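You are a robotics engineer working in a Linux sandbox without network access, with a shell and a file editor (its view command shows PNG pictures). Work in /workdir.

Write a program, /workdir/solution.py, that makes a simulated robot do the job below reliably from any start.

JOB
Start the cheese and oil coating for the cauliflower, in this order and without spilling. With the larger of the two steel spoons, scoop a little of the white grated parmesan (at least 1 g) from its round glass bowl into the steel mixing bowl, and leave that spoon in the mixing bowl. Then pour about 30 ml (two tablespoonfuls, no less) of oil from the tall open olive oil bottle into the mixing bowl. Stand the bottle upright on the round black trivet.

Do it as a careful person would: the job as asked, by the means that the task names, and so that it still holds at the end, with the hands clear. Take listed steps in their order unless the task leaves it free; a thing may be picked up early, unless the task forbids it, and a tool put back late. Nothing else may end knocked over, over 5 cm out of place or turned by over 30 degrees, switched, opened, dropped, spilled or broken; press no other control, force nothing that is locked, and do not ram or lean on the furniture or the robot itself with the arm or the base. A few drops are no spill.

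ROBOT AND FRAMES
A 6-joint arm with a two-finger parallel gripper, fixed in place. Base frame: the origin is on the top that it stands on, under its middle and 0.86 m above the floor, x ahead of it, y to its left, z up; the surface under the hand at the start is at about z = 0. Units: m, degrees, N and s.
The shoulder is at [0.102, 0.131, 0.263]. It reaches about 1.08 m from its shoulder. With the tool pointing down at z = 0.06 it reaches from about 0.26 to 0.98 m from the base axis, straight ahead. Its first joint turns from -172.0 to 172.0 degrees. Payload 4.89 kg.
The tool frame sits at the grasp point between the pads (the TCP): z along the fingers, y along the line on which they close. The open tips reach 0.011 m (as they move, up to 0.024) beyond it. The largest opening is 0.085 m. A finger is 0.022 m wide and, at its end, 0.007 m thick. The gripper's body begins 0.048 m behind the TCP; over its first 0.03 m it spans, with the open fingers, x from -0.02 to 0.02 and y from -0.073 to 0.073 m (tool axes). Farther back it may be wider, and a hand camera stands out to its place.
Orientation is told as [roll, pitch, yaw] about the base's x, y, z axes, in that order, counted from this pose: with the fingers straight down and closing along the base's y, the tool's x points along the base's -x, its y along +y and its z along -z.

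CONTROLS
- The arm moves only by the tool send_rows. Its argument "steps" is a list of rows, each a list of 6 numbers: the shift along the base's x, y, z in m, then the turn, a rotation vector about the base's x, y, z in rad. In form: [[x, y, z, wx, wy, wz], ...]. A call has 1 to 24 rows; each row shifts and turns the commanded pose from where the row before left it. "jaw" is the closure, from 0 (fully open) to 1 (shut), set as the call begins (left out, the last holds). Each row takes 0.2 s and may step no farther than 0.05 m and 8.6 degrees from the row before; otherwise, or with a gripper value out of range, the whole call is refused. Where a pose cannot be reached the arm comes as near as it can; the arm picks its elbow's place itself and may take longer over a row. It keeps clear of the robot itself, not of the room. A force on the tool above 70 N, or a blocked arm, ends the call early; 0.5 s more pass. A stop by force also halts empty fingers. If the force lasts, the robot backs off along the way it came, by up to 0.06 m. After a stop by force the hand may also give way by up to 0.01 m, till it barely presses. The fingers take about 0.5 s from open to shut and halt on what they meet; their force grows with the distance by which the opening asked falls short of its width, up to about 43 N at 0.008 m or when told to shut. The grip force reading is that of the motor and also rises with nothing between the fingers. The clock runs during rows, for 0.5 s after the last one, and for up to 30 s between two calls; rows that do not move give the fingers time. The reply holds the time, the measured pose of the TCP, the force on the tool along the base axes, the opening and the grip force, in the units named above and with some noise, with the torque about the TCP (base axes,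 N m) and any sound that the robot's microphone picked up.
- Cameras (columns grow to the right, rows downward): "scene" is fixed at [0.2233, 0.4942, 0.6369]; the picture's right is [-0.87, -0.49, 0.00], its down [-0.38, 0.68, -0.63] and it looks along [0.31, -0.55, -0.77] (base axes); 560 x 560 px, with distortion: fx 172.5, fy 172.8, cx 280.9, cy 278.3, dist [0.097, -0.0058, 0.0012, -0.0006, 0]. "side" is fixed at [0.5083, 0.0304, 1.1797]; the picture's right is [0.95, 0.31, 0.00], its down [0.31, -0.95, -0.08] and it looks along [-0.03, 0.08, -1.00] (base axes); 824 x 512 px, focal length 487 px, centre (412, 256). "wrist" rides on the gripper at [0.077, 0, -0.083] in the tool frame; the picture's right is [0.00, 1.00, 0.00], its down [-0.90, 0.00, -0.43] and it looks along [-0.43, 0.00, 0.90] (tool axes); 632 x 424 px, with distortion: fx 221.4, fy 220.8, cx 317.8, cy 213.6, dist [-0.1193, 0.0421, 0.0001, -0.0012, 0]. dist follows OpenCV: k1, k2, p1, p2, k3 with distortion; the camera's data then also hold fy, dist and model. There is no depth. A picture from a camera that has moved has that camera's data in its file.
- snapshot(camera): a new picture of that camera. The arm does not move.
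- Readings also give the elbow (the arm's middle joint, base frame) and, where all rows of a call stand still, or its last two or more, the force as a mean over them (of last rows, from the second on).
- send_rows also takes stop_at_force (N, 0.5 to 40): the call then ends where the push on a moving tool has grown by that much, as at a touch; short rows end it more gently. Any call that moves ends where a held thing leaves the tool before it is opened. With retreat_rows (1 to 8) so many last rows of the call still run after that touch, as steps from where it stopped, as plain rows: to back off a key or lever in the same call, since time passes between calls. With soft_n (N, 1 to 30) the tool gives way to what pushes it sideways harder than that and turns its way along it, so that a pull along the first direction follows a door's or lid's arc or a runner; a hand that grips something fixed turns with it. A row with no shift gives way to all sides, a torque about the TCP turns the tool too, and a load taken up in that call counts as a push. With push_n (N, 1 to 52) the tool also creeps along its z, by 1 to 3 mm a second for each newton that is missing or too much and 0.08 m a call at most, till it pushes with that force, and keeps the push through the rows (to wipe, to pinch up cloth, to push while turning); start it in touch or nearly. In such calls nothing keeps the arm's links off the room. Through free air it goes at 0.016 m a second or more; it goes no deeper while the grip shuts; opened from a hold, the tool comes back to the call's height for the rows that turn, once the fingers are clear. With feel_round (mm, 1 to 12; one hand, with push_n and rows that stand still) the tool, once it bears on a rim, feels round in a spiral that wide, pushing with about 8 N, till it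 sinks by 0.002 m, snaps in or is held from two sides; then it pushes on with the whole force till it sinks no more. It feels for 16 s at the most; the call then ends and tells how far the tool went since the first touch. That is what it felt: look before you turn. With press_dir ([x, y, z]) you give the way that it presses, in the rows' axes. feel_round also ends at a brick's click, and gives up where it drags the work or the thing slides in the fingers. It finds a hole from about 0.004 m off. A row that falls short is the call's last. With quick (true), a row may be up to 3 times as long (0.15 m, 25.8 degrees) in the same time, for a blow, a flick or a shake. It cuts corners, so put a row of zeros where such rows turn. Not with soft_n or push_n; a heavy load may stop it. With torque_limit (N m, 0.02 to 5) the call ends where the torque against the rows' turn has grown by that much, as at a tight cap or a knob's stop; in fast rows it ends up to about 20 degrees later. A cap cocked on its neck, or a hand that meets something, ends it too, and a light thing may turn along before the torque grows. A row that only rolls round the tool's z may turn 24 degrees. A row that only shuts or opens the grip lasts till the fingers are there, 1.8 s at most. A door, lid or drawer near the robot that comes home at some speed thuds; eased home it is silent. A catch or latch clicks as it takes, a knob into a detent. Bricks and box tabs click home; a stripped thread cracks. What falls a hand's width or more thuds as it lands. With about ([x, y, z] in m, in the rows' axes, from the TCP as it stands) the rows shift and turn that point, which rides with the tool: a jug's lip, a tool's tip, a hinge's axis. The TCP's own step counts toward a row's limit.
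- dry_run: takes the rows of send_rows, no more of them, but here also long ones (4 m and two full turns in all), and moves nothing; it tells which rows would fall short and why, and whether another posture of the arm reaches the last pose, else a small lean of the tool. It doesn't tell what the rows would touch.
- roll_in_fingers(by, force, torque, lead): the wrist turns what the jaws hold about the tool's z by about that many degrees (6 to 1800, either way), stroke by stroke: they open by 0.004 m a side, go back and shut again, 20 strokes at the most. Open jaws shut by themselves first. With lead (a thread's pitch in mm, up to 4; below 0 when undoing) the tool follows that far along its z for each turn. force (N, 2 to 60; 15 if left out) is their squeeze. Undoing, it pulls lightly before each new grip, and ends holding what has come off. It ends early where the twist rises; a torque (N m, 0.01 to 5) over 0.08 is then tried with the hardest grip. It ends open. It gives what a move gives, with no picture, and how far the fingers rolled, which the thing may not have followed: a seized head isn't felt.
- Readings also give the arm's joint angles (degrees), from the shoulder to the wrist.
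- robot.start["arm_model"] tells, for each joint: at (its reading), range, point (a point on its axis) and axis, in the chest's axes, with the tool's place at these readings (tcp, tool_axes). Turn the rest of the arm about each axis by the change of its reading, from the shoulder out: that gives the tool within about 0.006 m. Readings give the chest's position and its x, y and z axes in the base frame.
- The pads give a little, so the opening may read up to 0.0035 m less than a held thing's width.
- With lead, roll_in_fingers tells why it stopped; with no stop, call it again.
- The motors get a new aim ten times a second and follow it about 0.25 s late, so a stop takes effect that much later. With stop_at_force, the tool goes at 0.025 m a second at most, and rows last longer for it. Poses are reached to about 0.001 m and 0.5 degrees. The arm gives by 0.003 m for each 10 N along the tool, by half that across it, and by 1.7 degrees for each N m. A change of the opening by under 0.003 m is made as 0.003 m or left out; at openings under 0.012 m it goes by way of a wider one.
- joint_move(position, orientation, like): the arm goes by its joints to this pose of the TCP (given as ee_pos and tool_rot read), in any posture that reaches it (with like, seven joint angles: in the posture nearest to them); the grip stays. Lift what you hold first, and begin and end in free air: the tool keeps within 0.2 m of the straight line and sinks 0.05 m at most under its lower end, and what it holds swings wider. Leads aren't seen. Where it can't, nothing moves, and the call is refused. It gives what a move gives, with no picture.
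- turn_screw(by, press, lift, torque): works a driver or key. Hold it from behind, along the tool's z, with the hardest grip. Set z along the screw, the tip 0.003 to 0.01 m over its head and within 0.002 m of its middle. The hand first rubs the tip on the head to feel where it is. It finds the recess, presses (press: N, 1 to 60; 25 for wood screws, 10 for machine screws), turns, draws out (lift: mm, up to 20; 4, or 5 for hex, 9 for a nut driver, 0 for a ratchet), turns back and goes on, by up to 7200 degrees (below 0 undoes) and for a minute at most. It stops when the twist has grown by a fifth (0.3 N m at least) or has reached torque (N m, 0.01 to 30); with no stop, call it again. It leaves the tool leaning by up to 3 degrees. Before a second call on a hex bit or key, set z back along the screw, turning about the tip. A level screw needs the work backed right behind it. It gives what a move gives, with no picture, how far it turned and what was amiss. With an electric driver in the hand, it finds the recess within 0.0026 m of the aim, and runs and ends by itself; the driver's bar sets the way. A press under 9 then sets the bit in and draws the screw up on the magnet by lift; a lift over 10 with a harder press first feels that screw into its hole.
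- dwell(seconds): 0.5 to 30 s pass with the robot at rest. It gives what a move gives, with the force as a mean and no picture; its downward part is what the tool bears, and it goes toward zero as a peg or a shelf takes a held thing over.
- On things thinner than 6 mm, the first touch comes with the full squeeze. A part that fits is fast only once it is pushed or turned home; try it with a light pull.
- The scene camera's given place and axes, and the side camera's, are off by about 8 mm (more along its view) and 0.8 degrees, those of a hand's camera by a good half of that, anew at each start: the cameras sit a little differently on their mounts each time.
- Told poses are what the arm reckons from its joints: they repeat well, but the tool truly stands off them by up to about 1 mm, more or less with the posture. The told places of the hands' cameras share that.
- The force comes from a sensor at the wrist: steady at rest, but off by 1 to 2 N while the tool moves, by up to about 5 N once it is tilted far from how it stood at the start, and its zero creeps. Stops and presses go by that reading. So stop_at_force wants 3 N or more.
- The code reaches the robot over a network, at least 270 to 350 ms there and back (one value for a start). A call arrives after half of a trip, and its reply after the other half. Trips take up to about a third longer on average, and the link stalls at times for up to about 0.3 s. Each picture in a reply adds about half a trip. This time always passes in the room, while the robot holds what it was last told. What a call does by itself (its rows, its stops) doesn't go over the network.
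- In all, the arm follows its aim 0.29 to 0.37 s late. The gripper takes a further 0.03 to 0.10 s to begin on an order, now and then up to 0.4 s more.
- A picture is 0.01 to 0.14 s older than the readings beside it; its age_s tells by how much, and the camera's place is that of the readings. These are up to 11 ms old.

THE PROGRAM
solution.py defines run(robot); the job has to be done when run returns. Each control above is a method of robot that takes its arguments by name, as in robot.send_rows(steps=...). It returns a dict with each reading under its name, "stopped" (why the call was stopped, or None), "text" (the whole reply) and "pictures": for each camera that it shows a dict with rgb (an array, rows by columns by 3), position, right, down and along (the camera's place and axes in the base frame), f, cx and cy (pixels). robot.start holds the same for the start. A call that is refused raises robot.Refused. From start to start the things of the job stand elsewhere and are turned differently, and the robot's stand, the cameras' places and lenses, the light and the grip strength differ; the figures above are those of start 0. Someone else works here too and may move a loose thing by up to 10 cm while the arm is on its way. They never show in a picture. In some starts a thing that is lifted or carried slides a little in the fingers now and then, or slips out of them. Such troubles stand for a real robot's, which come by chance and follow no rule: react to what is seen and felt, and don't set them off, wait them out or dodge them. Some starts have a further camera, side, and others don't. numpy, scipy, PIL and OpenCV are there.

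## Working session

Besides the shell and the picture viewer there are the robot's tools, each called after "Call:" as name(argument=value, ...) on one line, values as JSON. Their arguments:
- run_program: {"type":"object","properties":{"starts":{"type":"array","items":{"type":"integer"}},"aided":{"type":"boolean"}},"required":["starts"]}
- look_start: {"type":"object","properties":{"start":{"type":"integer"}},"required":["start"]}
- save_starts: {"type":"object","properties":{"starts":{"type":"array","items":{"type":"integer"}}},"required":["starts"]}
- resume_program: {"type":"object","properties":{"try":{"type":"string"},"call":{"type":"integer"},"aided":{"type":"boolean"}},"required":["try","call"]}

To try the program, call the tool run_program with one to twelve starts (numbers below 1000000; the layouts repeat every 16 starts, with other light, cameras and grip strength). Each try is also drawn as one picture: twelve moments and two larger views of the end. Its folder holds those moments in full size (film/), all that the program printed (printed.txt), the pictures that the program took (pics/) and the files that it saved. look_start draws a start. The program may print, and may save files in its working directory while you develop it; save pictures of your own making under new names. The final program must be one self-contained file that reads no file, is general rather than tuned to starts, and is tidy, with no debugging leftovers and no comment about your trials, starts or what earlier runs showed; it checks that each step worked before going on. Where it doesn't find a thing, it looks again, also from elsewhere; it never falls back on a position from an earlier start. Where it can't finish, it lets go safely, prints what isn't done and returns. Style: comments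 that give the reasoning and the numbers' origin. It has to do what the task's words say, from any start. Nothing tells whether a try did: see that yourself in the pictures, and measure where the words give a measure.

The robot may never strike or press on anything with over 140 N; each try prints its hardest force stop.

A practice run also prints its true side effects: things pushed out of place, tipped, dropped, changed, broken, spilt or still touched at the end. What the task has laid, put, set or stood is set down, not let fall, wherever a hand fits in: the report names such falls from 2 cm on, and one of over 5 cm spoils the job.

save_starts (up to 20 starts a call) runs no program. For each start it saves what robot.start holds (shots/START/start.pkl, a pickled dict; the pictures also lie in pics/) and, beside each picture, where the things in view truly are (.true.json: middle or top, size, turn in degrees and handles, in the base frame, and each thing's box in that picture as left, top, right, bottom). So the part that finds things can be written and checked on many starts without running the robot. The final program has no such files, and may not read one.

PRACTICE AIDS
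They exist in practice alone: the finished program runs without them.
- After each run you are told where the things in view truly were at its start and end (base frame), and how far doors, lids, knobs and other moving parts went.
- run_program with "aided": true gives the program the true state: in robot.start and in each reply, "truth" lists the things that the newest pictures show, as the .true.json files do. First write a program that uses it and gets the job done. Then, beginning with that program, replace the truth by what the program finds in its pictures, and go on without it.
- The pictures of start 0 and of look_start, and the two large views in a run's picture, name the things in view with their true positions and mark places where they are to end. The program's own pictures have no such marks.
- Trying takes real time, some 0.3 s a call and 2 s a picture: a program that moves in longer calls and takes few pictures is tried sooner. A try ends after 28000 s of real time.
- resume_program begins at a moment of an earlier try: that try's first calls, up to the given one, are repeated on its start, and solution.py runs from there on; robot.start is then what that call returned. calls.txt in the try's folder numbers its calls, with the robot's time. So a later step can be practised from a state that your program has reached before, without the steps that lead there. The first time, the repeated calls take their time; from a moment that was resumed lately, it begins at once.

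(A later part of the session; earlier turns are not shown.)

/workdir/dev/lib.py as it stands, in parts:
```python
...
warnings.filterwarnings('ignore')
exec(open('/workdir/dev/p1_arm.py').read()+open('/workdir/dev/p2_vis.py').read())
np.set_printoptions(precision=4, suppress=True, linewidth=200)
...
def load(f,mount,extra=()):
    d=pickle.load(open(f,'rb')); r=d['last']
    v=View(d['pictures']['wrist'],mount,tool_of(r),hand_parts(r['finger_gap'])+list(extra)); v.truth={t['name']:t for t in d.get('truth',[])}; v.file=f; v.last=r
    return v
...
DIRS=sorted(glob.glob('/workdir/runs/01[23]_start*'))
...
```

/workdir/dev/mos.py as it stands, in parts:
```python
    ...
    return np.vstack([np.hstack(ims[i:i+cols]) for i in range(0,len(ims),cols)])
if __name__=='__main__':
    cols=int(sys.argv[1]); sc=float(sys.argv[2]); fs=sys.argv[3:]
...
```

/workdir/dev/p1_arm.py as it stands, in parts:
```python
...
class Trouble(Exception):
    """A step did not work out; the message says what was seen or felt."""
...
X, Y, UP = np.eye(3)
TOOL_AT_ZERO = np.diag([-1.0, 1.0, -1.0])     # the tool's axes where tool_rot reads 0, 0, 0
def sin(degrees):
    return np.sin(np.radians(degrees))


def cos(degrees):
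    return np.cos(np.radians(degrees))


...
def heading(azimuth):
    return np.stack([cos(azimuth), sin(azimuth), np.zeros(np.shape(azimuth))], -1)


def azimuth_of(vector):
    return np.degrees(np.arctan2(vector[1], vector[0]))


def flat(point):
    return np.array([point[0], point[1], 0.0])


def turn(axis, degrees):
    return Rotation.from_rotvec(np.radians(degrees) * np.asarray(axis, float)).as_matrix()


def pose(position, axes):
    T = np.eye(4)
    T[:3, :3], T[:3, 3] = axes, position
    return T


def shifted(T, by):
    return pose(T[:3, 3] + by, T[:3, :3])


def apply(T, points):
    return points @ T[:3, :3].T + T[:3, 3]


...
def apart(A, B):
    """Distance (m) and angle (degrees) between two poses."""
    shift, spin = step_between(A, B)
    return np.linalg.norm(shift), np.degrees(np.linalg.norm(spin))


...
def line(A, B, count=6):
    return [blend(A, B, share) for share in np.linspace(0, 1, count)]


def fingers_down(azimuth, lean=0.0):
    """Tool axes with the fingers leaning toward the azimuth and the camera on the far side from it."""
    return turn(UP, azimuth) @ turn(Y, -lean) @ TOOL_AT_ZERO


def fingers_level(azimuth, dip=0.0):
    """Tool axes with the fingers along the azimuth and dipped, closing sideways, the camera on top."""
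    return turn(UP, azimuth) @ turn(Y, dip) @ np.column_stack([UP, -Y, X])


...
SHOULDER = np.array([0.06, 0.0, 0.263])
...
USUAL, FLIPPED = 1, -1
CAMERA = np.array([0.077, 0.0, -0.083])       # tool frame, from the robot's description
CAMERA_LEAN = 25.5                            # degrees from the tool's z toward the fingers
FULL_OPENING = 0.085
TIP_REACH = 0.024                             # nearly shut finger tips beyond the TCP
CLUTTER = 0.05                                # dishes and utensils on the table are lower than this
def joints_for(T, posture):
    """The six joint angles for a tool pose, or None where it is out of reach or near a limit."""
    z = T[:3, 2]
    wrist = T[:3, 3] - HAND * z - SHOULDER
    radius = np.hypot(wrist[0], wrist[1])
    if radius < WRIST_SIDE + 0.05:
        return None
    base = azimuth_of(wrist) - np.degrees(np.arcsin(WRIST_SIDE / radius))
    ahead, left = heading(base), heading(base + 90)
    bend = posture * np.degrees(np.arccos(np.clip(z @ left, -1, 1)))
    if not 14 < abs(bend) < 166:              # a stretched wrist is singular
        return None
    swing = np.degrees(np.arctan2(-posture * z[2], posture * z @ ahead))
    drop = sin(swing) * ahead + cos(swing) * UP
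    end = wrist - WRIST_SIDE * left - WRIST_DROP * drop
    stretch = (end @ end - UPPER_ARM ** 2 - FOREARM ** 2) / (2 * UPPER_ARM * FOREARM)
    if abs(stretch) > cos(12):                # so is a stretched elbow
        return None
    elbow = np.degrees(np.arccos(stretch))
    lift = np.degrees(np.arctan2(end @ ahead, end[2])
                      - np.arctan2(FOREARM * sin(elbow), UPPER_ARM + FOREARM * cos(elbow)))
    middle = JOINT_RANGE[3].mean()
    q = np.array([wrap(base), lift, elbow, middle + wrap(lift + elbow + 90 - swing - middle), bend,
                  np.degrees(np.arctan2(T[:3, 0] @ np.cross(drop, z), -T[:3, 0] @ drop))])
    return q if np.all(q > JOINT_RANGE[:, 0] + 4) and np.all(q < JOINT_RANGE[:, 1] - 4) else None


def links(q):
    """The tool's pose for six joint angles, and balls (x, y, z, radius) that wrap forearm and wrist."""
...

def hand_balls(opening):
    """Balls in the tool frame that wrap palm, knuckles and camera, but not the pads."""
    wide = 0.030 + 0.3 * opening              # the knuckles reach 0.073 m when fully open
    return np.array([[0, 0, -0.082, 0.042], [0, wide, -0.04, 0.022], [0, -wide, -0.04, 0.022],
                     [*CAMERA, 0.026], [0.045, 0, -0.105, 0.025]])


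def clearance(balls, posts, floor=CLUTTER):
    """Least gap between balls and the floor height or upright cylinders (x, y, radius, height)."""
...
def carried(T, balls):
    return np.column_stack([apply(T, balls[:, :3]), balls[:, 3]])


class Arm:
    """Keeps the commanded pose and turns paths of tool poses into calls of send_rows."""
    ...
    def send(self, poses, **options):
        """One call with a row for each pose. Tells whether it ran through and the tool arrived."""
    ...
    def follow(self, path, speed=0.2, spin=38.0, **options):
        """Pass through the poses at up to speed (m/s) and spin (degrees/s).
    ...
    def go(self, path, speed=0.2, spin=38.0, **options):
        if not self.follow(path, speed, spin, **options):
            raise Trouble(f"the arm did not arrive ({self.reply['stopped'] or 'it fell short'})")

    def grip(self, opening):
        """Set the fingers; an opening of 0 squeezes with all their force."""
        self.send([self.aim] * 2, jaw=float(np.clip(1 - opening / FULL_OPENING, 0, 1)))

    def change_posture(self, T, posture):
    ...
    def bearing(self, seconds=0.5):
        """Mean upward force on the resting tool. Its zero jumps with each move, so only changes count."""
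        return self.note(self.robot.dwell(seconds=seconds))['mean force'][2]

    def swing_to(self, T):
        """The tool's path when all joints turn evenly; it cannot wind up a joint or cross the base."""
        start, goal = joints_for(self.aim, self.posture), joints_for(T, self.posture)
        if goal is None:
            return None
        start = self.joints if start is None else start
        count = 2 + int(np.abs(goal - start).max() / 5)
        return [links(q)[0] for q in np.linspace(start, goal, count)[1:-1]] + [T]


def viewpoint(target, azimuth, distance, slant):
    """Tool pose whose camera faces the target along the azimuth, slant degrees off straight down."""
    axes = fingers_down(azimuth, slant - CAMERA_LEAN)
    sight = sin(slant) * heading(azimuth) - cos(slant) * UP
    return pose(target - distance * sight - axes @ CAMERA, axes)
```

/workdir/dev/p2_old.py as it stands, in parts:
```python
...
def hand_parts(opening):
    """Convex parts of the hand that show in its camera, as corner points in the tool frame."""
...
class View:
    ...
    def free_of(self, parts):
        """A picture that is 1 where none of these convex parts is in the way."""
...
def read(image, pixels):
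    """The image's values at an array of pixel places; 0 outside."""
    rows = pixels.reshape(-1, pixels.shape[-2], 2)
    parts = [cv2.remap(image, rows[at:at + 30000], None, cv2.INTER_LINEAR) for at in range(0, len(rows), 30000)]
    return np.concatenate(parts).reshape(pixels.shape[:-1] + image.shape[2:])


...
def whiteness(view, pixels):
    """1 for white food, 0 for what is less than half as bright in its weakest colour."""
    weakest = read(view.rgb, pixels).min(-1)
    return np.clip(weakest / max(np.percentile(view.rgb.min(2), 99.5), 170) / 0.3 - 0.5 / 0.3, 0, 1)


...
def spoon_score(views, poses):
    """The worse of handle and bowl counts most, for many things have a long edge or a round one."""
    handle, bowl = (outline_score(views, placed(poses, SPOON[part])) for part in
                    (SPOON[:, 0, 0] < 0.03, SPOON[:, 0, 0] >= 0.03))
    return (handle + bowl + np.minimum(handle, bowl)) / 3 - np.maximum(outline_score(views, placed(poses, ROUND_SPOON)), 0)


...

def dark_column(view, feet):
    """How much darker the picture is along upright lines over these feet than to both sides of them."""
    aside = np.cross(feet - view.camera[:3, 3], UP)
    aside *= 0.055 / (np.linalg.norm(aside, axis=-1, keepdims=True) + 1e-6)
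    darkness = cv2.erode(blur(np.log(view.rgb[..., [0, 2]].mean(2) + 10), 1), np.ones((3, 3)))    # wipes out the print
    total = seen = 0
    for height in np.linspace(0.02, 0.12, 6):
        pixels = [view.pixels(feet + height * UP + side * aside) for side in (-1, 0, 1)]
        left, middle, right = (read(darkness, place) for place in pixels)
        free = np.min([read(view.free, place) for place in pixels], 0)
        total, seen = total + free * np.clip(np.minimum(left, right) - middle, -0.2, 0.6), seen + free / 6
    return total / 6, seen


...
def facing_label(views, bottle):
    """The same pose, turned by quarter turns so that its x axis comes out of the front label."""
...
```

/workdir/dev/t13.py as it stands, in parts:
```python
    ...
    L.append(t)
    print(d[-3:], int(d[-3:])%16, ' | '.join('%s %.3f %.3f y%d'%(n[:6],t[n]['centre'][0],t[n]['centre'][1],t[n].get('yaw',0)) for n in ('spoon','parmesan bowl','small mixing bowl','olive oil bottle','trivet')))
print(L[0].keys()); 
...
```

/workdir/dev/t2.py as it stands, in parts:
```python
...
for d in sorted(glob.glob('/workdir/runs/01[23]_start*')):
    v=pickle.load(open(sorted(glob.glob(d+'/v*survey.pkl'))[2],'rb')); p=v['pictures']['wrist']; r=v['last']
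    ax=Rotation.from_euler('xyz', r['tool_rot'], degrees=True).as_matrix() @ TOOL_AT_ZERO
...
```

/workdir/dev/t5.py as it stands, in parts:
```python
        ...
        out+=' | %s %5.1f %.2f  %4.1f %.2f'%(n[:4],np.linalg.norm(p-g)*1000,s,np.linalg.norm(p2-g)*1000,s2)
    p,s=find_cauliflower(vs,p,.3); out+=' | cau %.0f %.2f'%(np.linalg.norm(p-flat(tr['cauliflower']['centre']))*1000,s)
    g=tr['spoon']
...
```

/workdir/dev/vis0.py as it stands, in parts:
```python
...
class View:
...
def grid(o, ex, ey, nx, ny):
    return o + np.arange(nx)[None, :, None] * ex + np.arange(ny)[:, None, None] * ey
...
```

View /workdir/pics/m.png

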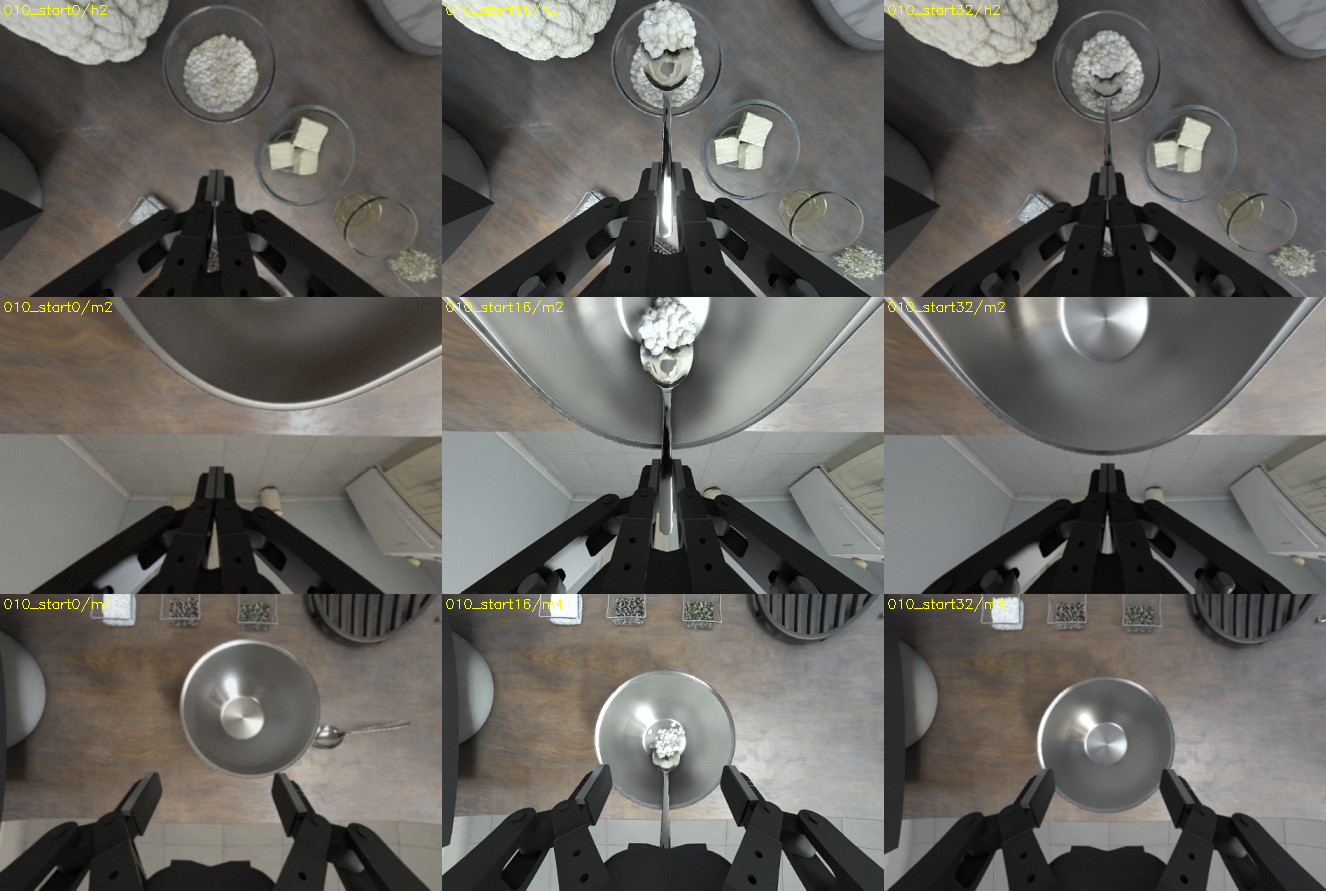

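```bash
cd /workdir/dev; cp p2_vis.py p2_vis_v1.py; python3 - <<'E'
s=open('p2_vis.py').read()
s=s.replace("np.roll(np.abs(green), -1))], green, light","np.roll(np.abs(green), -1))]")
s=s.replace('''def dark_column(view, feet):''','''def fit_spoon(views, start, slack, pivot=(0, 0, 0), rounds=9):
    return fit(lambda poses: spoon_score(views, poses), start, slack, pivot, rounds)


def cheese_on(view, spoon):
    """The share of the spoon's bowl that is heaped with white grains."""
    points = band(0, 0.015) * [1.7, 1, 0] + on_spoon(0.066) + 0.002 * UP
    pixels = view.pixels(apply(spoon, points))
    return (whiteness(view, pixels) * read(view.free_of([]), pixels)).mean()


def dark_column(view, feet):''')
s=s.replace('''        T, score = fit(lambda poses: spoon_score(views, poses), standing(grid[cell], azimuths[cell]),
                       [0.003, 0.003, 0, 2, 0, 0], rounds=7)''','''        T, score = fit_spoon(views, standing(grid[cell], azimuths[cell]), [0.003, 0.003, 0, 2, 0, 0], rounds=7)''')
open('p2_vis.py','w').write(s)
s=open('p1_arm.py').read()
s=s.replace('''    def swing_to(self, T):
        """The tool's path when all joints turn evenly; it cannot wind up a joint or cross the base."""
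        start, goal = joints_for(self.aim, self.posture), joints_for(T, self.posture)
        if goal is None:
            return None
        start = self.joints if start is None else start
        count = 2 + int(np.abs(goal - start).max() / 5)
        return [links(q)[0] for q in np.linspace(start, goal, count)[1:-1]] + [T]

''','')
s=s.replace('''def hand_balls(opening):''','''def swing(A, B, posture):
    """The tool's path when all joints turn evenly; it cannot wind up a joint or cross the base."""
    start, goal = joints_for(A, posture), joints_for(B, posture)
    if start is None or goal is None:
        return [A, B]
    count = 2 + int(np.abs(goal - start).max() / 5)
    return [A] + [links(q)[0] for q in np.linspace(start, goal, count)[1:-1]] + [B]


def hand_balls(opening):''')
s=s[:s.index('\n\ndef viewpoint')]+'\n'
open('p1_arm.py','w').write(s.rstrip('\n')+'\n')
E
cat > p3_job.py <<'E'


# ---------------------------------------------------------------- moving and looking among the things

SEARCH = 0.13                                 # a thing may have been moved by 0.1 m since it was last seen
WORKSPACE = np.array([0.62, 0.0, 0.0]), 0.85  # middle and half side of a square over what the arm reaches
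SIZES = {'mixing bowl': (BOWL_RADIUS, BOWL_HEIGHT), 'parmesan': (GLASS_RADIUS, GLASS_HEIGHT),
         'trivet': (TRIVET_RADIUS, TRIVET_HEIGHT), 'cauliflower': (CAULIFLOWER_RADIUS, CAULIFLOWER_HEIGHT),
         'bottle': (0.04, BOTTLE_HEIGHT), 'spoon': (SPOON_TIP[0], SPOON_TIP[2])}
ROBOT_FOOT = [(0.02, 0.0, 0.19, 0.11), (0.06, 0.0, 0.12, 0.36)]      # its plate and its column
ROOMY = 0.08                                  # a gap beyond this is worth no detour
inverse = np.linalg.inv


class Worker:
    """The arm with its camera, what it holds, and where each thing was last seen."""

    def __init__(self, robot):
        self.robot, self.arm = robot, Arm(robot)
        self.mount, self.places = np.eye(4), {}
        self.load, self.grip = None, np.eye(4)            # the held thing, and the tool's pose in its frame
        self.view = View(robot.start['pictures']['wrist'], self.mount, self.arm.tool, self.blocking())
        self.overview, self.spoon_guesses = [self.view], []

    def place(self, name):
        return flat(self.places[name][:3, 3])

    def held(self):
        return self.arm.tool @ inverse(self.grip)

    def blocking(self):
        return hand_parts(self.arm.gap) + [apply(inverse(self.grip), part) for part in HIDES.get(self.load, [])]

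    def look(self, at_load=False):
        picture = self.robot.snapshot(camera='wrist')['pictures']['wrist']
        self.view = View(picture, self.mount, self.arm.tool, hand_parts(self.arm.gap) if at_load else self.blocking())
        return self.view

    def posts(self, without):
        """Upright cylinders round the robot's foot and all that stands taller than the clutter."""
        posts = list(ROBOT_FOOT)
        for name in set(self.places) - {self.load, *without}:
            if name == 'spoon':
                posts += [(x, y, radius, z + radius) for x, y, z, radius in carried(self.places[name], WRAPS[name])]
            elif SIZES[name][1] > CLUTTER:
                posts.append((*self.place(name)[:2], *SIZES[name]))
        return posts

    def room(self, path, without=(), floor=CLUTTER, bare=False):
        """The least gap that arm, hand and load keep along a path; -1 if it is out of reach.

        A bare path is one on which fingers and load are meant to touch something.
        """
        balls = [hand_balls(self.arm.gap)]
        if not bare:
            balls.append([[0, side * self.arm.gap / 2, 0.005, 0.02] for side in (-1, 1)])
            balls += [carried(inverse(self.grip), WRAPS[self.load])] if self.load else []
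        angles = [joints_for(T, self.arm.posture) for T in path]
        if any(q is None for q in angles) or np.abs(np.diff(angles, axis=0)).max(initial=0) > 90:
            return -1.0
        balls = [np.vstack([links(q)[1], carried(T, np.vstack(balls))]) for T, q in zip(path, angles)]
        return clearance(np.vstack(balls), self.posts(without), floor)

    def route(self, goal):
        """The lowest way to the goal that is as roomy as its ends, else the roomiest; and its least gap."""
        start, routes = self.arm.aim, []
        wanted = min(self.room([start]), self.room([goal]), ROOMY) - 0.005
        for height, inward in ((0, 0), (0.2, 0), (0.28, 0), (0.36, 0), (0.44, 0), (0.3, 0.12), (0.44, 0.12)):
            up, over = (shifted(T, max(height - T[2, 3], 0) * UP - inward * flat(T[:3, 3])) for T in (start, goal))
            path = line(start, up)[1:] + swing(up, over, self.arm.posture)[1:] + line(over, goal)[1:]
            routes.append((path, self.room(path)))
            if routes[-1][1] > max(wanted, 0):
                return routes[-1]
        return best_of(routes)

    def travel(self, goal):
        path, gap = self.route(goal)
        if gap < min(self.room([self.arm.aim]) - 0.005, 0) or gap == -1:
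            raise Trouble('there is no clear way for the arm')
        self.arm.go(path, speed=0.15 if self.load else 0.22)

    def choose(self, options, path_of, **rules):
        """The option whose path has most room, where 100 degrees of joint travel cost as much as 10 mm."""
        merits = []
        for option in options:
            path = path_of(option)
            gap = self.room(path, **rules)
            if gap > 0:
                travel = np.abs(joints_for(path[0], self.arm.posture) - self.arm.joints).max()
                merits.append((option, min(gap, 0.04) - 1e-4 * travel))
        if not merits:
            raise Trouble('no pose of the arm has room for the next move')
        return best_of(merits)[0]

    def survey(self, radius=0.62, height=0.46):
        """Sweep the camera over the table, its wide side along the radius, and find everything roughly."""
        if self.arm.posture == FLIPPED or self.load:
            raise Trouble('a survey needs a free hand')
        azimuths = np.linspace(-66, 66, 7) * (1 if azimuth_of(self.arm.tool[:3, 3]) < 0 else -1)
        self.arm.go([shifted(self.arm.aim, (height - self.arm.aim[2, 3]) * UP)])
        self.overview = [self.look()]
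        for azimuth in azimuths:
            self.travel(pose(radius * heading(azimuth) + height * UP, fingers_down(azimuth + 90, -10)))
            self.overview.append(self.look())
        calibrate(self.overview, self.mount)
        for name in ('mixing bowl', 'parmesan', 'trivet', 'bottle'):
            self.places[name] = FINDERS[name][0](self.overview, *WORKSPACE)[0]
        self.places['cauliflower'] = find_cauliflower(self.overview, self.place('parmesan'), 0.3)[0]
        self.spoon_guesses = [T for T, _ in lying_spoons(self.overview, *WORKSPACE)[:3]]
        self.places['spoon'] = self.spoon_guesses[0]

    def vantage(self, name, attitudes, near, tried):
        """A new tool pose from which the thing and its surroundings show past hand and load.

        Of those, sharp views count, and nearness to the pose that the work will start from.
        """
        radius, height = SIZES[name]
        centre = self.place(name) + height * UP
        patch = centre + np.vstack([size * heading(np.arange(0, 360, 24)) for size in (radius / 2, radius, radius + 0.04)])
        ticks = np.linspace(-0.3, 0.3, 11)
        eyes = box(ticks, ticks, (0.2, 0.26, 0.32))
        stands = np.array([pose(centre + eye - axes @ CAMERA, axes) for axes in attitudes for eye in eyes])
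        in_tool = np.einsum('nji,nmj->nmi', stands[:, :3, :3], patch - stands[:, None, :3, 3])
        free = self.view.free_of([apply(self.view.tool, part) for part in self.blocking()])
        shown = read(free, self.view.pixels(apply(self.view.tool, in_tool))).mean(1)
        sharpness = np.tile(eyes[:, 2] / (eyes * eyes).sum(1), len(attitudes))      # 5 at best
        aligned = np.einsum('nij,ij->n', stands[:, :3, :3], near[:3, :3])           # 3 when alike, -1 when opposed
        merit = shown + 0.04 * sharpness + 0.03 * aligned - 0.5 * np.linalg.norm(stands[:, :3, 3] - near[:3, 3], axis=1)
        for T in stands[np.argsort(-merit)[:len(stands) // 4]]:
            if all(apart(T, other)[0] > 0.1 for other in tried) and self.room([T]) > 0.03 and self.route(T)[1] > -0.02:
                return T
        raise Trouble(f'there is no place to see the {name} from')

    def locate(self, name, attitudes, near, looks=4):
        """Find a thing again close up, right before it is worked on. One that has moved gets a second look."""
        finder, least = FINDERS[name]
        tried = []
        for _ in range(looks):
            self.travel(self.vantage(name, attitudes, near, tried))
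            found, score = finder([self.look()], self.place(name), SEARCH + 0.04 * len(tried))
            if score < least:
                tried.append(self.arm.aim)
                continue
            moved = np.linalg.norm(flat(found[:3, 3]) - self.place(name))
            self.places[name] = found
            if moved < 0.03:
                return
        raise Trouble(f'the {name} was not found')

    def level_attitudes(self):
        """Tool axes that keep the load level, all round."""
        return [turn(UP, azimuth) @ self.grip[:3, :3] for azimuth in range(0, 360, 15)]

    def take(self, name, grip, least, most):
        """Shut the fingers and check by their opening that the thing is between them."""
        self.arm.grip(0)
        if not least < self.arm.gap < most:
            raise Trouble(f'the fingers shut to {1000 * self.arm.gap:.0f} mm, which is not the {name}')
        self.load, self.grip = name, grip

    def let_go(self, opening):
        self.places[self.load], self.load = self.held(), None
        self.arm.grip(opening)


# ---------------------------------------------------------------- the cheese

# The spoon balances about 0.01 m ahead of its middle. The pads take the handle just behind the
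# middle, where it is 8 mm wide and arches 10 mm over the table, their tips 1.5 mm over the table.
SPOON_HOLD, SPOON_OPENING = -0.012, 0.032
SPOON_GRIP = pose(SPOON_HOLD * X + 0.0023 * UP - TIP_REACH * fingers_down(180, -4)[:, 2], fingers_down(180, -4))
# The tip's paths: m ahead of the bowl's middle, m over the table, and the spoon's pitch in degrees.
# Scooping enters steeply to clear the rim, sweeps 3 mm over the glass floor and levels up the far wall.
SCOOP = [(0.0, 0.1, 20), (-0.015, 0.06, 55), (-0.015, 0.03, 55), (-0.008, 0.012, 52), (0.006, 0.009, 42),
         (0.02, 0.011, 32), (0.031, 0.021, 24), (0.036, 0.036, 17), (0.036, 0.052, 8), (0.03, 0.066, 0), (0.03, 0.1, 0)]
# Grated cheese clings at 45 degrees, so it is tipped to 70 with the tip well under the rim.
DUMP = [(0.025, 0.125, 0), (0.02, 0.1, 0), (0.015, 0.07, 25), (-0.015, 0.055, 70)]
# The spoon rests at 45 degrees with its handle on the rim; it is let go just above that.
LEAVE = [DUMP[-1], (0.0, 0.03, 55), (0.008, 0.009, 50)]
SPOONFUL = 0.3


def spoon_path(worker, bowl, azimuth, keys):
    keys = np.array(keys)
    marks = np.linspace(0, len(keys) - 1, 3 * len(keys) - 2)
    rows = np.column_stack([np.interp(marks, np.arange(len(keys)), column) for column in keys.T])
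    return [spoon_at(worker.place(bowl), azimuth, *row) @ worker.grip for row in rows]


def gauge_spoon(worker):
    """Measure how the spoon sits in the pads: it can slide along them and pitch between them."""
    view = worker.look(at_load=True)
    spoon, score = fit_spoon([view], worker.held(), [0.003, 0.001, 0.002, 0.5, 3, 0], on_spoon(SPOON_HOLD))
    worker.grip = inverse(spoon) @ worker.arm.tool
    return cheese_on(view, spoon)


def pick_spoon(worker):
    arm = worker.arm
    arm.grip(SPOON_OPENING)
    attitudes = [fingers_down(azimuth, lean) for azimuth in range(0, 360, 20) for lean in (-15, 0, 15)]
    for guess in worker.spoon_guesses:
        worker.places['spoon'] = guess
        try:
            worker.locate('spoon', attitudes, shifted(guess @ SPOON_GRIP, 0.1 * UP), looks=3)
            break
        except Trouble:
            continue
    else:
        raise Trouble('the large spoon was not found')
    calibrate(worker.overview + [worker.view], worker.mount)

    def descent(twist):
        """The last joint has a gap in its range; the closing fingers turn the spoon by a few degrees."""
        grasp = worker.places['spoon'] @ pose(SPOON_HOLD * (X - heading(twist)), turn(UP, twist)) @ SPOON_GRIP
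        return line(shifted(grasp, 0.085 * UP), grasp)

    rules = dict(without=['spoon'], floor=0, bare=True)
    twist = next((twist for twist in (0, 6, -6, 12, -12) if worker.room(descent(twist), **rules) > 0), None)
    if twist is None:
        raise Trouble('the hand has no room to take the spoon')
    worker.travel(descent(twist)[0])
    spoon, score = fit_spoon([worker.look()], worker.places['spoon'], [0.003, 0.003, 0, 2, 0, 0])
    worker.places['spoon'] = spoon
    path = descent(twist)
    arm.go(path[:-1], speed=0.1)
    arm.follow(path[-1:], speed=0.025, stop_at_force=8)
    worker.take('spoon', SPOON_GRIP, 0.003, 0.014)
    arm.go([shifted(arm.aim, 0.1 * UP)], speed=0.08)
    return gauge_spoon(worker)


def scoop(worker):
    def plan():
        azimuth = worker.choose(range(0, 360, 15), lambda azimuth: spoon_path(worker, 'parmesan', azimuth, SCOOP),
                                floor=0.02, bare=True)
        return spoon_path(worker, 'parmesan', azimuth, SCOOP)

    worker.locate('parmesan', worker.level_attitudes(), plan()[0])
    gauge_spoon(worker)
    path = plan()
    worker.travel(path[0])
    worker.arm.go(path[:7], speed=0.1)
    worker.arm.go(path[7:], speed=0.04, spin=13)
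    return gauge_spoon(worker)


def leave_in_bowl(worker):
    def plan():
        """The handle is to point away from the bottle, where it hinders neither taking nor pouring."""
        toward = azimuth_of(worker.place('bottle') - worker.place('mixing bowl'))
        return worker.choose(toward + np.arange(-45, 46, 15),
                             lambda azimuth: spoon_path(worker, 'mixing bowl', azimuth, DUMP + LEAVE),
                             without=['mixing bowl'], bare=True, floor=0.02)

    arm = worker.arm
    worker.locate('mixing bowl', worker.level_attitudes(), spoon_path(worker, 'mixing bowl', plan(), DUMP)[0])
    gauge_spoon(worker)
    azimuth = plan()
    path = spoon_path(worker, 'mixing bowl', azimuth, DUMP)
    worker.travel(path[0])
    worker.look()
    arm.go(path, speed=0.08, spin=25)
    gauge_spoon(worker)
    arm.send([shifted(path[-1], by * UP) for by in (0.012, 0, 0.012, 0, 0.012, 0)])
    gauge_spoon(worker)
    arm.go(spoon_path(worker, 'mixing bowl', azimuth, LEAVE), speed=0.04, spin=20)
    worker.look()
    worker.let_go(SPOON_OPENING)
    arm.go([shifted(arm.aim, 0.02 * UP - 0.06 * arm.aim[:3, 2])], speed=0.08)
    attitudes = [fingers_down(azimuth, lean) for azimuth in range(0, 360, 20) for lean in (-15, 0, 15)]
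    worker.locate('mixing bowl', attitudes, arm.aim)


def add_cheese(worker):
    pick_spoon(worker)
    scoop(worker)
    leave_in_bowl(worker)


# ---------------------------------------------------------------- the oil

# The pads take the bottle at its middle of mass, so that it does not twist in them. With the
# fingers dipped, the wrist clears the mixing bowl and the camera sees the oil over the label.
BOTTLE_GRIP = pose(0.12 * UP, fingers_level(0, 10))
FOOT_HEIGHT = 0.135                           # while pouring: the lower knuckle then clears the clutter
WANTED, LEAST = 34.5, 32.0                    # ml: 30, and a margin for the measure's error


def find_oil(worker):
    """Views from the left, the middle and the right give the bottle's pose, its labels and the oil's level."""
    views = []
    radial = azimuth_of(worker.place('bottle') - SHOULDER)
    for aside in (40, -40, 0):
        def stand(option):
            share, distance = option
            axes = fingers_level(radial + share * aside, 50 - CAMERA_LEAN)
            sight = cos(50) * heading(radial + share * aside) - sin(50) * UP
            return pose(worker.place('bottle') + 0.1 * UP - distance * sight - axes @ CAMERA, axes)
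        stands = [stand((share, distance)) for share in (1, 0.75, 0.5) for distance in (0.43, 0.5)]
        T = next((T for T in stands if worker.room([T]) > 0.03), None)
        if T is not None:
            worker.travel(T)
            views.append(worker.look())
    bottle, score = find_bottle(views, worker.place('bottle'), SEARCH)
    bottle = worker.places['bottle'] = facing_label(views, bottle)
    return oil_level([(view, bottle) for view in views], 0.09, 0.195)[0]


def gauge_bottle(worker):
    """Measure how the bottle sits in the pads: it can slide along them and pitch between them."""
    view = worker.look(at_load=True)
    bottle, score = fit_bottle([view], worker.held(), [0.002, 0.001, 0.003, 0, 1, 0], BOTTLE_GRIP[:3, 3])
    worker.grip = inverse(bottle) @ worker.arm.tool
    return view, bottle


def take_bottle(worker):
    arm, front = worker.arm, worker.places['bottle']

    def approach(quarter):
        grasp = worker.places['bottle'] @ pose(np.zeros(3), turn(UP, 90 * quarter)) @ BOTTLE_GRIP
        return line(shifted(grasp, 0.03 * UP - 0.085 * flat(grasp[:3, 2])), grasp)

    quarter = worker.choose(range(4), approach, without=['bottle'], bare=True)
    worker.travel(approach(quarter)[0])
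    worker.places['bottle'], score = fit_bottle([worker.look()], front, [0.002, 0.002, 0, 1, 0, 0])
    arm.go(approach(quarter), speed=0.06)
    worker.take('bottle', BOTTLE_GRIP, 0.055, 0.066)
    gauge_bottle(worker)
    arm.go([shifted(arm.aim, 0.02 * UP)], speed=0.03)
    gauge_bottle(worker)
    arm.go([shifted(arm.aim, 0.09 * UP)], speed=0.08)
    gauge_bottle(worker)
    return pose(np.zeros(3), turn(UP, -90 * quarter))


def tilting(worker, way, tilts):
    """Tool poses that roll the bottle about its foot's height, the mouth staying over the bowl.

    The stream carries on a little, so the mouth stays 10 mm short of the middle.
    """
    azimuth, side = way
    turns = [turn(UP, azimuth) @ turn(X, side * tilt) for tilt in tilts]
    return [pose(worker.place('mixing bowl') + FOOT_HEIGHT * UP - (BOTTLE_HEIGHT + 0.01) * flat(axes[:, 2]), axes)
            @ worker.grip for axes in turns]


def pour(worker, level, labels):
    arm, oil = worker.arm, Oil()

    def plan():
        radial = azimuth_of(worker.place('mixing bowl') - SHOULDER)
        return worker.choose([(radial + by, side) for by in range(-80, 81, 10) for side in (-1, 1)],
                             lambda way: tilting(worker, way, range(0, 91, 10)))

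    def gauge(lowest, highest):
        arm.bearing(1.0)
        view, bottle = gauge_bottle(worker)
        return oil.volume(oil_level([(view, bottle @ labels)], lowest, highest)[0])

    worker.locate('mixing bowl', worker.level_attitudes(), tilting(worker, plan(), [0])[0])
    way = plan()
    worker.travel(tilting(worker, way, [0])[0])
    full = volume = gauge(level - 0.004, level + 0.004)
    for _ in range(5):
        missing = WANTED - (full - volume)
        portion = min(missing, 22)
        tilt = oil.tilt_for(volume, 75 + 2 * portion)
        arm.go(tilting(worker, way, np.linspace(0, tilt - 6, 10)), speed=0.15, spin=25)
        worker.look(at_load=True)
        arm.send(tilting(worker, way, tilt - np.array([4.5, 3, 1.5, 0.5, 0, 0])))
        began = arm.reply['time']
        reached = np.degrees(np.arccos(worker.held()[2, 2]))
        seconds, gone = oil.run_out(volume, reached)
        end = began + np.interp(portion, gone, seconds) - 1.2
        while end - arm.reply['time'] > 2.0:
            arm.bearing()
        still = max(0, round((end - arm.reply['time']) / 0.2))
        arm.send([arm.aim] * still + tilting(worker, way, tilt - np.array([2, 6, 11, 15])))
        arm.go(tilting(worker, way, np.linspace(tilt - 15, 0, 10)), speed=0.15, spin=25)
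        volume = gauge(oil.level(volume - 2.2 * portion - 3), oil.level(volume + 3))
        print(f'{full - volume:.1f} ml of oil poured', tilt, reached, portion, end - began)
        if full - volume >= LEAST:
            return


def set_on_trivet(worker):
    arm = worker.arm

    def descent(azimuth):
        down = pose(worker.place('trivet') + TRIVET_HEIGHT * UP, turn(UP, azimuth)) @ worker.grip
        return line(shifted(down, 0.08 * UP), down) + [shifted(down, 0.03 * UP - 0.085 * heading(azimuth))]

    def plan():
        radial = azimuth_of(worker.place('trivet') - SHOULDER)
        return descent(worker.choose(radial + np.arange(-60, 61, 10), descent, bare=True))

    worker.locate('trivet', worker.level_attitudes(), plan()[0])
    gauge_bottle(worker)
    path = plan()
    worker.travel(path[0])
    arm.go([shifted(path[-2], 0.012 * UP)], speed=0.08)
    arm.follow([shifted(path[-2], -0.008 * UP)], speed=0.012, stop_at_force=5)
    worker.let_go(FULL_OPENING)
    arm.go(path[-1:], speed=0.06)
    worker.look()
    find_oil(worker)


def add_oil(worker):
    arm = worker.arm
    arm.grip(FULL_OPENING)
    radial = azimuth_of(worker.place('bottle') - SHOULDER)
    worker.travel(pose(0.55 * heading(radial) + 0.45 * UP, fingers_down(radial)))
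    arm.change_posture(pose(0.62 * heading(radial) + 0.47 * UP, fingers_level(radial, 20)), FLIPPED)
    level = find_oil(worker)
    labels = take_bottle(worker)
    pour(worker, level, labels)
    set_on_trivet(worker)


def run(robot):
    worker = Worker(robot)
    try:
        worker.survey()
        add_cheese(worker)
        add_oil(worker)
    except Trouble as trouble:
        print('Not done:', trouble)
E
cat > mock.py <<'E'
"""kinematic mock: tests planning only"""
from lib import *
import traceback
exec(open('/workdir/dev/p3_job.py').read())
LAY=pickle.load(open('/workdir/dev/layouts.pkl','rb'))
PIC=pickle.load(open(sorted(glob.glob(DIRS[0]+'/v*survey.pkl'))[0],'rb'))['pictures']['wrist']
NAMES={'mixing bowl':'small mixing bowl','parmesan':'parmesan bowl','trivet':'trivet','bottle':'olive oil bottle','spoon':'spoon','cauliflower':'cauliflower'}
class Mock:
    class Refused(Exception): pass
    def __init__(s):
        s.T=pose([.5128,-.004,.3993],TOOL_AT_ZERO); s.post=USUAL; s.gap=.085; s.t=0; s.n=0; s.minroom=(9,''); s.start=s.rep(); s.start['pictures']=s.snapshot()['pictures']
    def rep(s):
        q=joints_for(s.T,s.post)
        if q is None: print('   NOIK at end',s.T[:3,3]); q=s.q
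        s.q=q
        return dict(ee_pos=s.T[:3,3].tolist(),tool_rot=Rotation.from_matrix(s.T[:3,:3]@TOOL_AT_ZERO.T).as_euler('xyz',degrees=True).tolist(),finger_gap=s.gap,stopped=None,time=s.t,**{'joint angles':np.insert(q,2,0),'mean force':[0,0,0]})
    def send_rows(s,steps,jaw=None,**k):
        assert 1<=len(steps)<=24,len(steps)
        if jaw is not None: s.gap=(1-jaw)*.085 if jaw<1 else (.008 if s.post==USUAL else .061)
        for r in steps:
            r=np.array(r); assert np.linalg.norm(r[:3])<=.05 and np.degrees(np.linalg.norm(r[3:]))<=8.6,r
            s.T=pose(s.T[:3,3]+r[:3],Rotation.from_rotvec(r[3:]).as_matrix()@s.T[:3,:3])
            if joints_for(s.T,s.post) is None: print('   noik',s.T[:3,3])
        s.t+=.2*len(steps)+.9; s.n+=1
        return s.rep()
    def dwell(s,seconds): s.t+=seconds+.8; return s.rep()
    def joint_move(s,position,orientation,like):
        s.T=pose(position,Rotation.from_euler('xyz',orientation,degrees=True).as_matrix()@TOOL_AT_ZERO); s.post=USUAL if like[5]>0 else FLIPPED; s.t+=5; return s.rep()
    def snapshot(s,camera=None):
        R=s.T[:3,:3]; p=dict(PIC); a=CAMERA_LEAN; s.t+=.6
        p.update(position=apply(s.T,CAMERA),right=R@Y,down=R@[-cos(a),0,-sin(a)],along=R@[-sin(a),0,cos(a)])
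        return {'pictures':{'wrist':p}}
def setup(L,rng=None):
    global calibrate,find_cauliflower,lying_spoons,fit_spoon,fit_bottle,find_bottle,facing_label,oil_level,cheese_on,TR,LEVEL
    TR={n:standing(L[m]['centre'],L[m].get('yaw',0)) for n,m in NAMES.items()}
    if rng is not None:
        for _ in range(100):
            n=rng.choice(list(NAMES)[:5]); P=shifted(TR[n],rng.uniform(.04,.1)*heading(rng.uniform(0,360)))
            if all(np.linalg.norm(P[:3,3]-TR[o][:3,3])>SIZES[n][0]+SIZES[o][0]+.01 for o in TR if o!=n) and np.linalg.norm(P[:3,3])>.24+SIZES[n][0]: TR[n]=P; print('  moved',n,P[:2,3]); break
    calibrate=lambda v,m:500
    for n in FINDERS: FINDERS[n]=((lambda n:lambda v,c,h:(TR[n],1.))(n),FINDERS[n][1])
    find_bottle=FINDERS['bottle'][0]
    find_cauliflower=lambda v,c,h:(TR['cauliflower'],1); lying_spoons=lambda v,c,h:[(TR['spoon'],1)]
    fit_spoon=fit_bottle=lambda v,s,*a,**k:(s,1.); facing_label=lambda v,b:b; cheese_on=lambda v,s:.5
    oil_level=lambda s,lo,hi:((lo+hi)/2,1)
_choose,_travel,_vant=Worker.choose,Worker.travel,Worker.vantage
OUT=[]
def choose(s,options,path_of,**r):
    o=_choose(s,options,path_of,**r); OUT.append('%s%s:%d'%(sys._getframe(2).f_code.co_name[:5],np.round(o).astype(int),1000*s.room(path_of(o),**r))); return o
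def travel(s,g):
    p,gap=s.route(g)
    if gap<.02: OUT.append('T(%s)%d'%(sys._getframe(1).f_code.co_name[:7],1000*gap))
    _travel(s,g)
def vant(s,name,att,near,tried):
    T=_vant(s,name,att,near,tried); OUT.append('v%s%d/%d'%(name[0],*(np.array(apart(T,near))*[100,1]))); return T
Worker.choose,Worker.travel,Worker.vantage=choose,travel,vant
_print=print
if __name__=='__main__':
    seed=int(sys.argv[1]) if len(sys.argv)>1 else None
    rng=None if seed is None else np.random.default_rng(seed)
    for k,L in enumerate(LAY):
        setup(L,rng); m=Mock(); OUT.clear(); t0=time.time()
        def print(*a):
            if 'ml of oil' not in str(a[0]): _print(*a)
        try: run(m)
        except Exception: traceback.print_exc()
        _print(100+k,'t=%d n=%d cpu=%d'%(m.t,m.n,time.time()-t0),' '.join(OUT),flush=True)
E
python3 mock.py
```

```text
Not done: there is no clear way for the arm
100 t=225 n=61 cpu=2 vs4/15 scoop135:12 vp9/35 scoop135:12 leave65:15 vm13/34 leave65:15 vm6/34 add_o1:40 pour[-81   1]:14 vm34/8 pour[-61   1]:14 set_o-2:58 vt38/2 set_o-42:58 T(find_oi)-20
Not done: no pose of the arm has room for the next move
101 t=69 n=22 cpu=0 vs4/18 scoop135:12 vp9/35 scoop135:12
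Not done: there is no clear way for the arm
102 t=220 n=60 cpu=2 vs4/11 scoop135:12 vp9/35 scoop135:12 leave61:21 vm13/31 leave61:21 vm6/36 add_o1:40 pour[-68   1]:14 vm34/22 pour[-58   1]:14 set_o-2:58 vt38/2 set_o-42:58 T(find_oi)-20
Not done: no pose of the arm has room for the next move
103 t=120 n=35 cpu=1 vs4/25 scoop210:28 vp10/35 scoop210:28 leave10:57 vm15/34 leave10:57 vm6/32
104 t=236 n=63 cpu=2 vs4/46 scoop90:39 vp8/35 scoop90:39 leave28:57 vm13/32 leave43:57 vm4/48 add_o1:40 pour[-65   1]:14 vm34/40 pour[-15   1]:14 set_o12:58 vt38/11 set_o-18:58
105 t=219 n=59 cpu=2 vs4/24 scoop210:28 vp10/35 scoop210:28 leave-99:57 vm15/35 leave-99:57 vm6/36 add_o1:40 pour[-82  -1]:14 vm34/7 pour[-102   -1]:14 set_o-59:58 vt38/59 set_o-39:55
Not done: no pose of the arm has room for the next move
106 t=73 n=22 cpu=0 vs4/22 scoop105:1 vp6/49 scoop105:1
Not done: no pose of the arm has room for the next move
107 t=115 n=34 cpu=1 vs4/11 scoop210:28 vp10/35 scoop210:28 leave-106:57 vm12/44 leave-106:57 vm6/40
Not done: there is no clear way for the arm
108 t=244 n=65 cpu=2 vs4/25 scoop135:13 vp9/35 scoop135:13 leave78:29 vm15/32 leave63:28 vm6/35 add_o1:40 pour[-77   1]:14 vm34/12 pour[-57   1]:14 set_o-12:58 vt38/12 set_o-42:58 T(find_oi)-20
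109 t=238 n=63 cpu=2 vs4/19 scoop105:7 vp6/49 scoop90:7 leave18:27 vm11/63 T(locate)16 leave18:27 vm6/35 add_o0:40 pour[-105    1]:14 vm34/29 pour[-125    1]:14 set_o-88:58 vt34/13 set_o-98:58
Not done: no pose of the arm has room for the next move
110 t=118 n=34 cpu=1 vs7/4 scoop210:28 vp10/35 scoop210:28 leave-92:57 vm14/42 leave-92:57 vm6/33
Not done: there is no clear way for the arm
111 t=223 n=60 cpu=2 vs4/29 scoop135:12 vp9/35 scoop135:12 leave56:0 vm14/26 leave56:0 T(leave_i)8 vm6/39 add_o0:40 pour[-49   1]:14 vm34/40 pour[-49   1]:14 set_o-2:58 vt38/2 set_o-42:58 T(find_oi)-20
112 t=249 n=64 cpu=2 vs4/48 scoop135:12 vp9/35 scoop135:12 leave40:4 vm15/24 leave40:4 T(leave_i)17 vm4/49 add_o0:40 pour[-54   1]:14 vm34/36 pour[-54   1]:14 set_o-14:58 vt38/13 set_o-44:58
113 t=245 n=64 cpu=2 vs6/7 scoop105:1 vp6/49 scoop105:1 leave6:10 vm13/50 leave6:10 vm6/31 add_o1:40 pour[-104    1]:14 vm34/28 pour[-124    1]:14 set_o-85:58 vt34/9 set_o-95:58
114 t=223 n=61 cpu=2 vs4/14 scoop60:26 vp6/49 scoop60:26 leave-14:57 vm16/30 leave-14:57 vm6/34 add_o2:40 pour[-103    1]:14 vm34/28 pour[-103    1]:14 set_o-71:58 vt38/19 set_o-71:58
115 t=226 n=61 cpu=2 vs4/26 scoop255:28 vp6/49 scoop255:28 leave53:57 vm14/23 leave53:57 vm4/46 add_o3:40 pour[37 -1]:14 vm34/37 pour[-53   1]:14 set_o-6:58 vt38/6 set_o-26:58
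```

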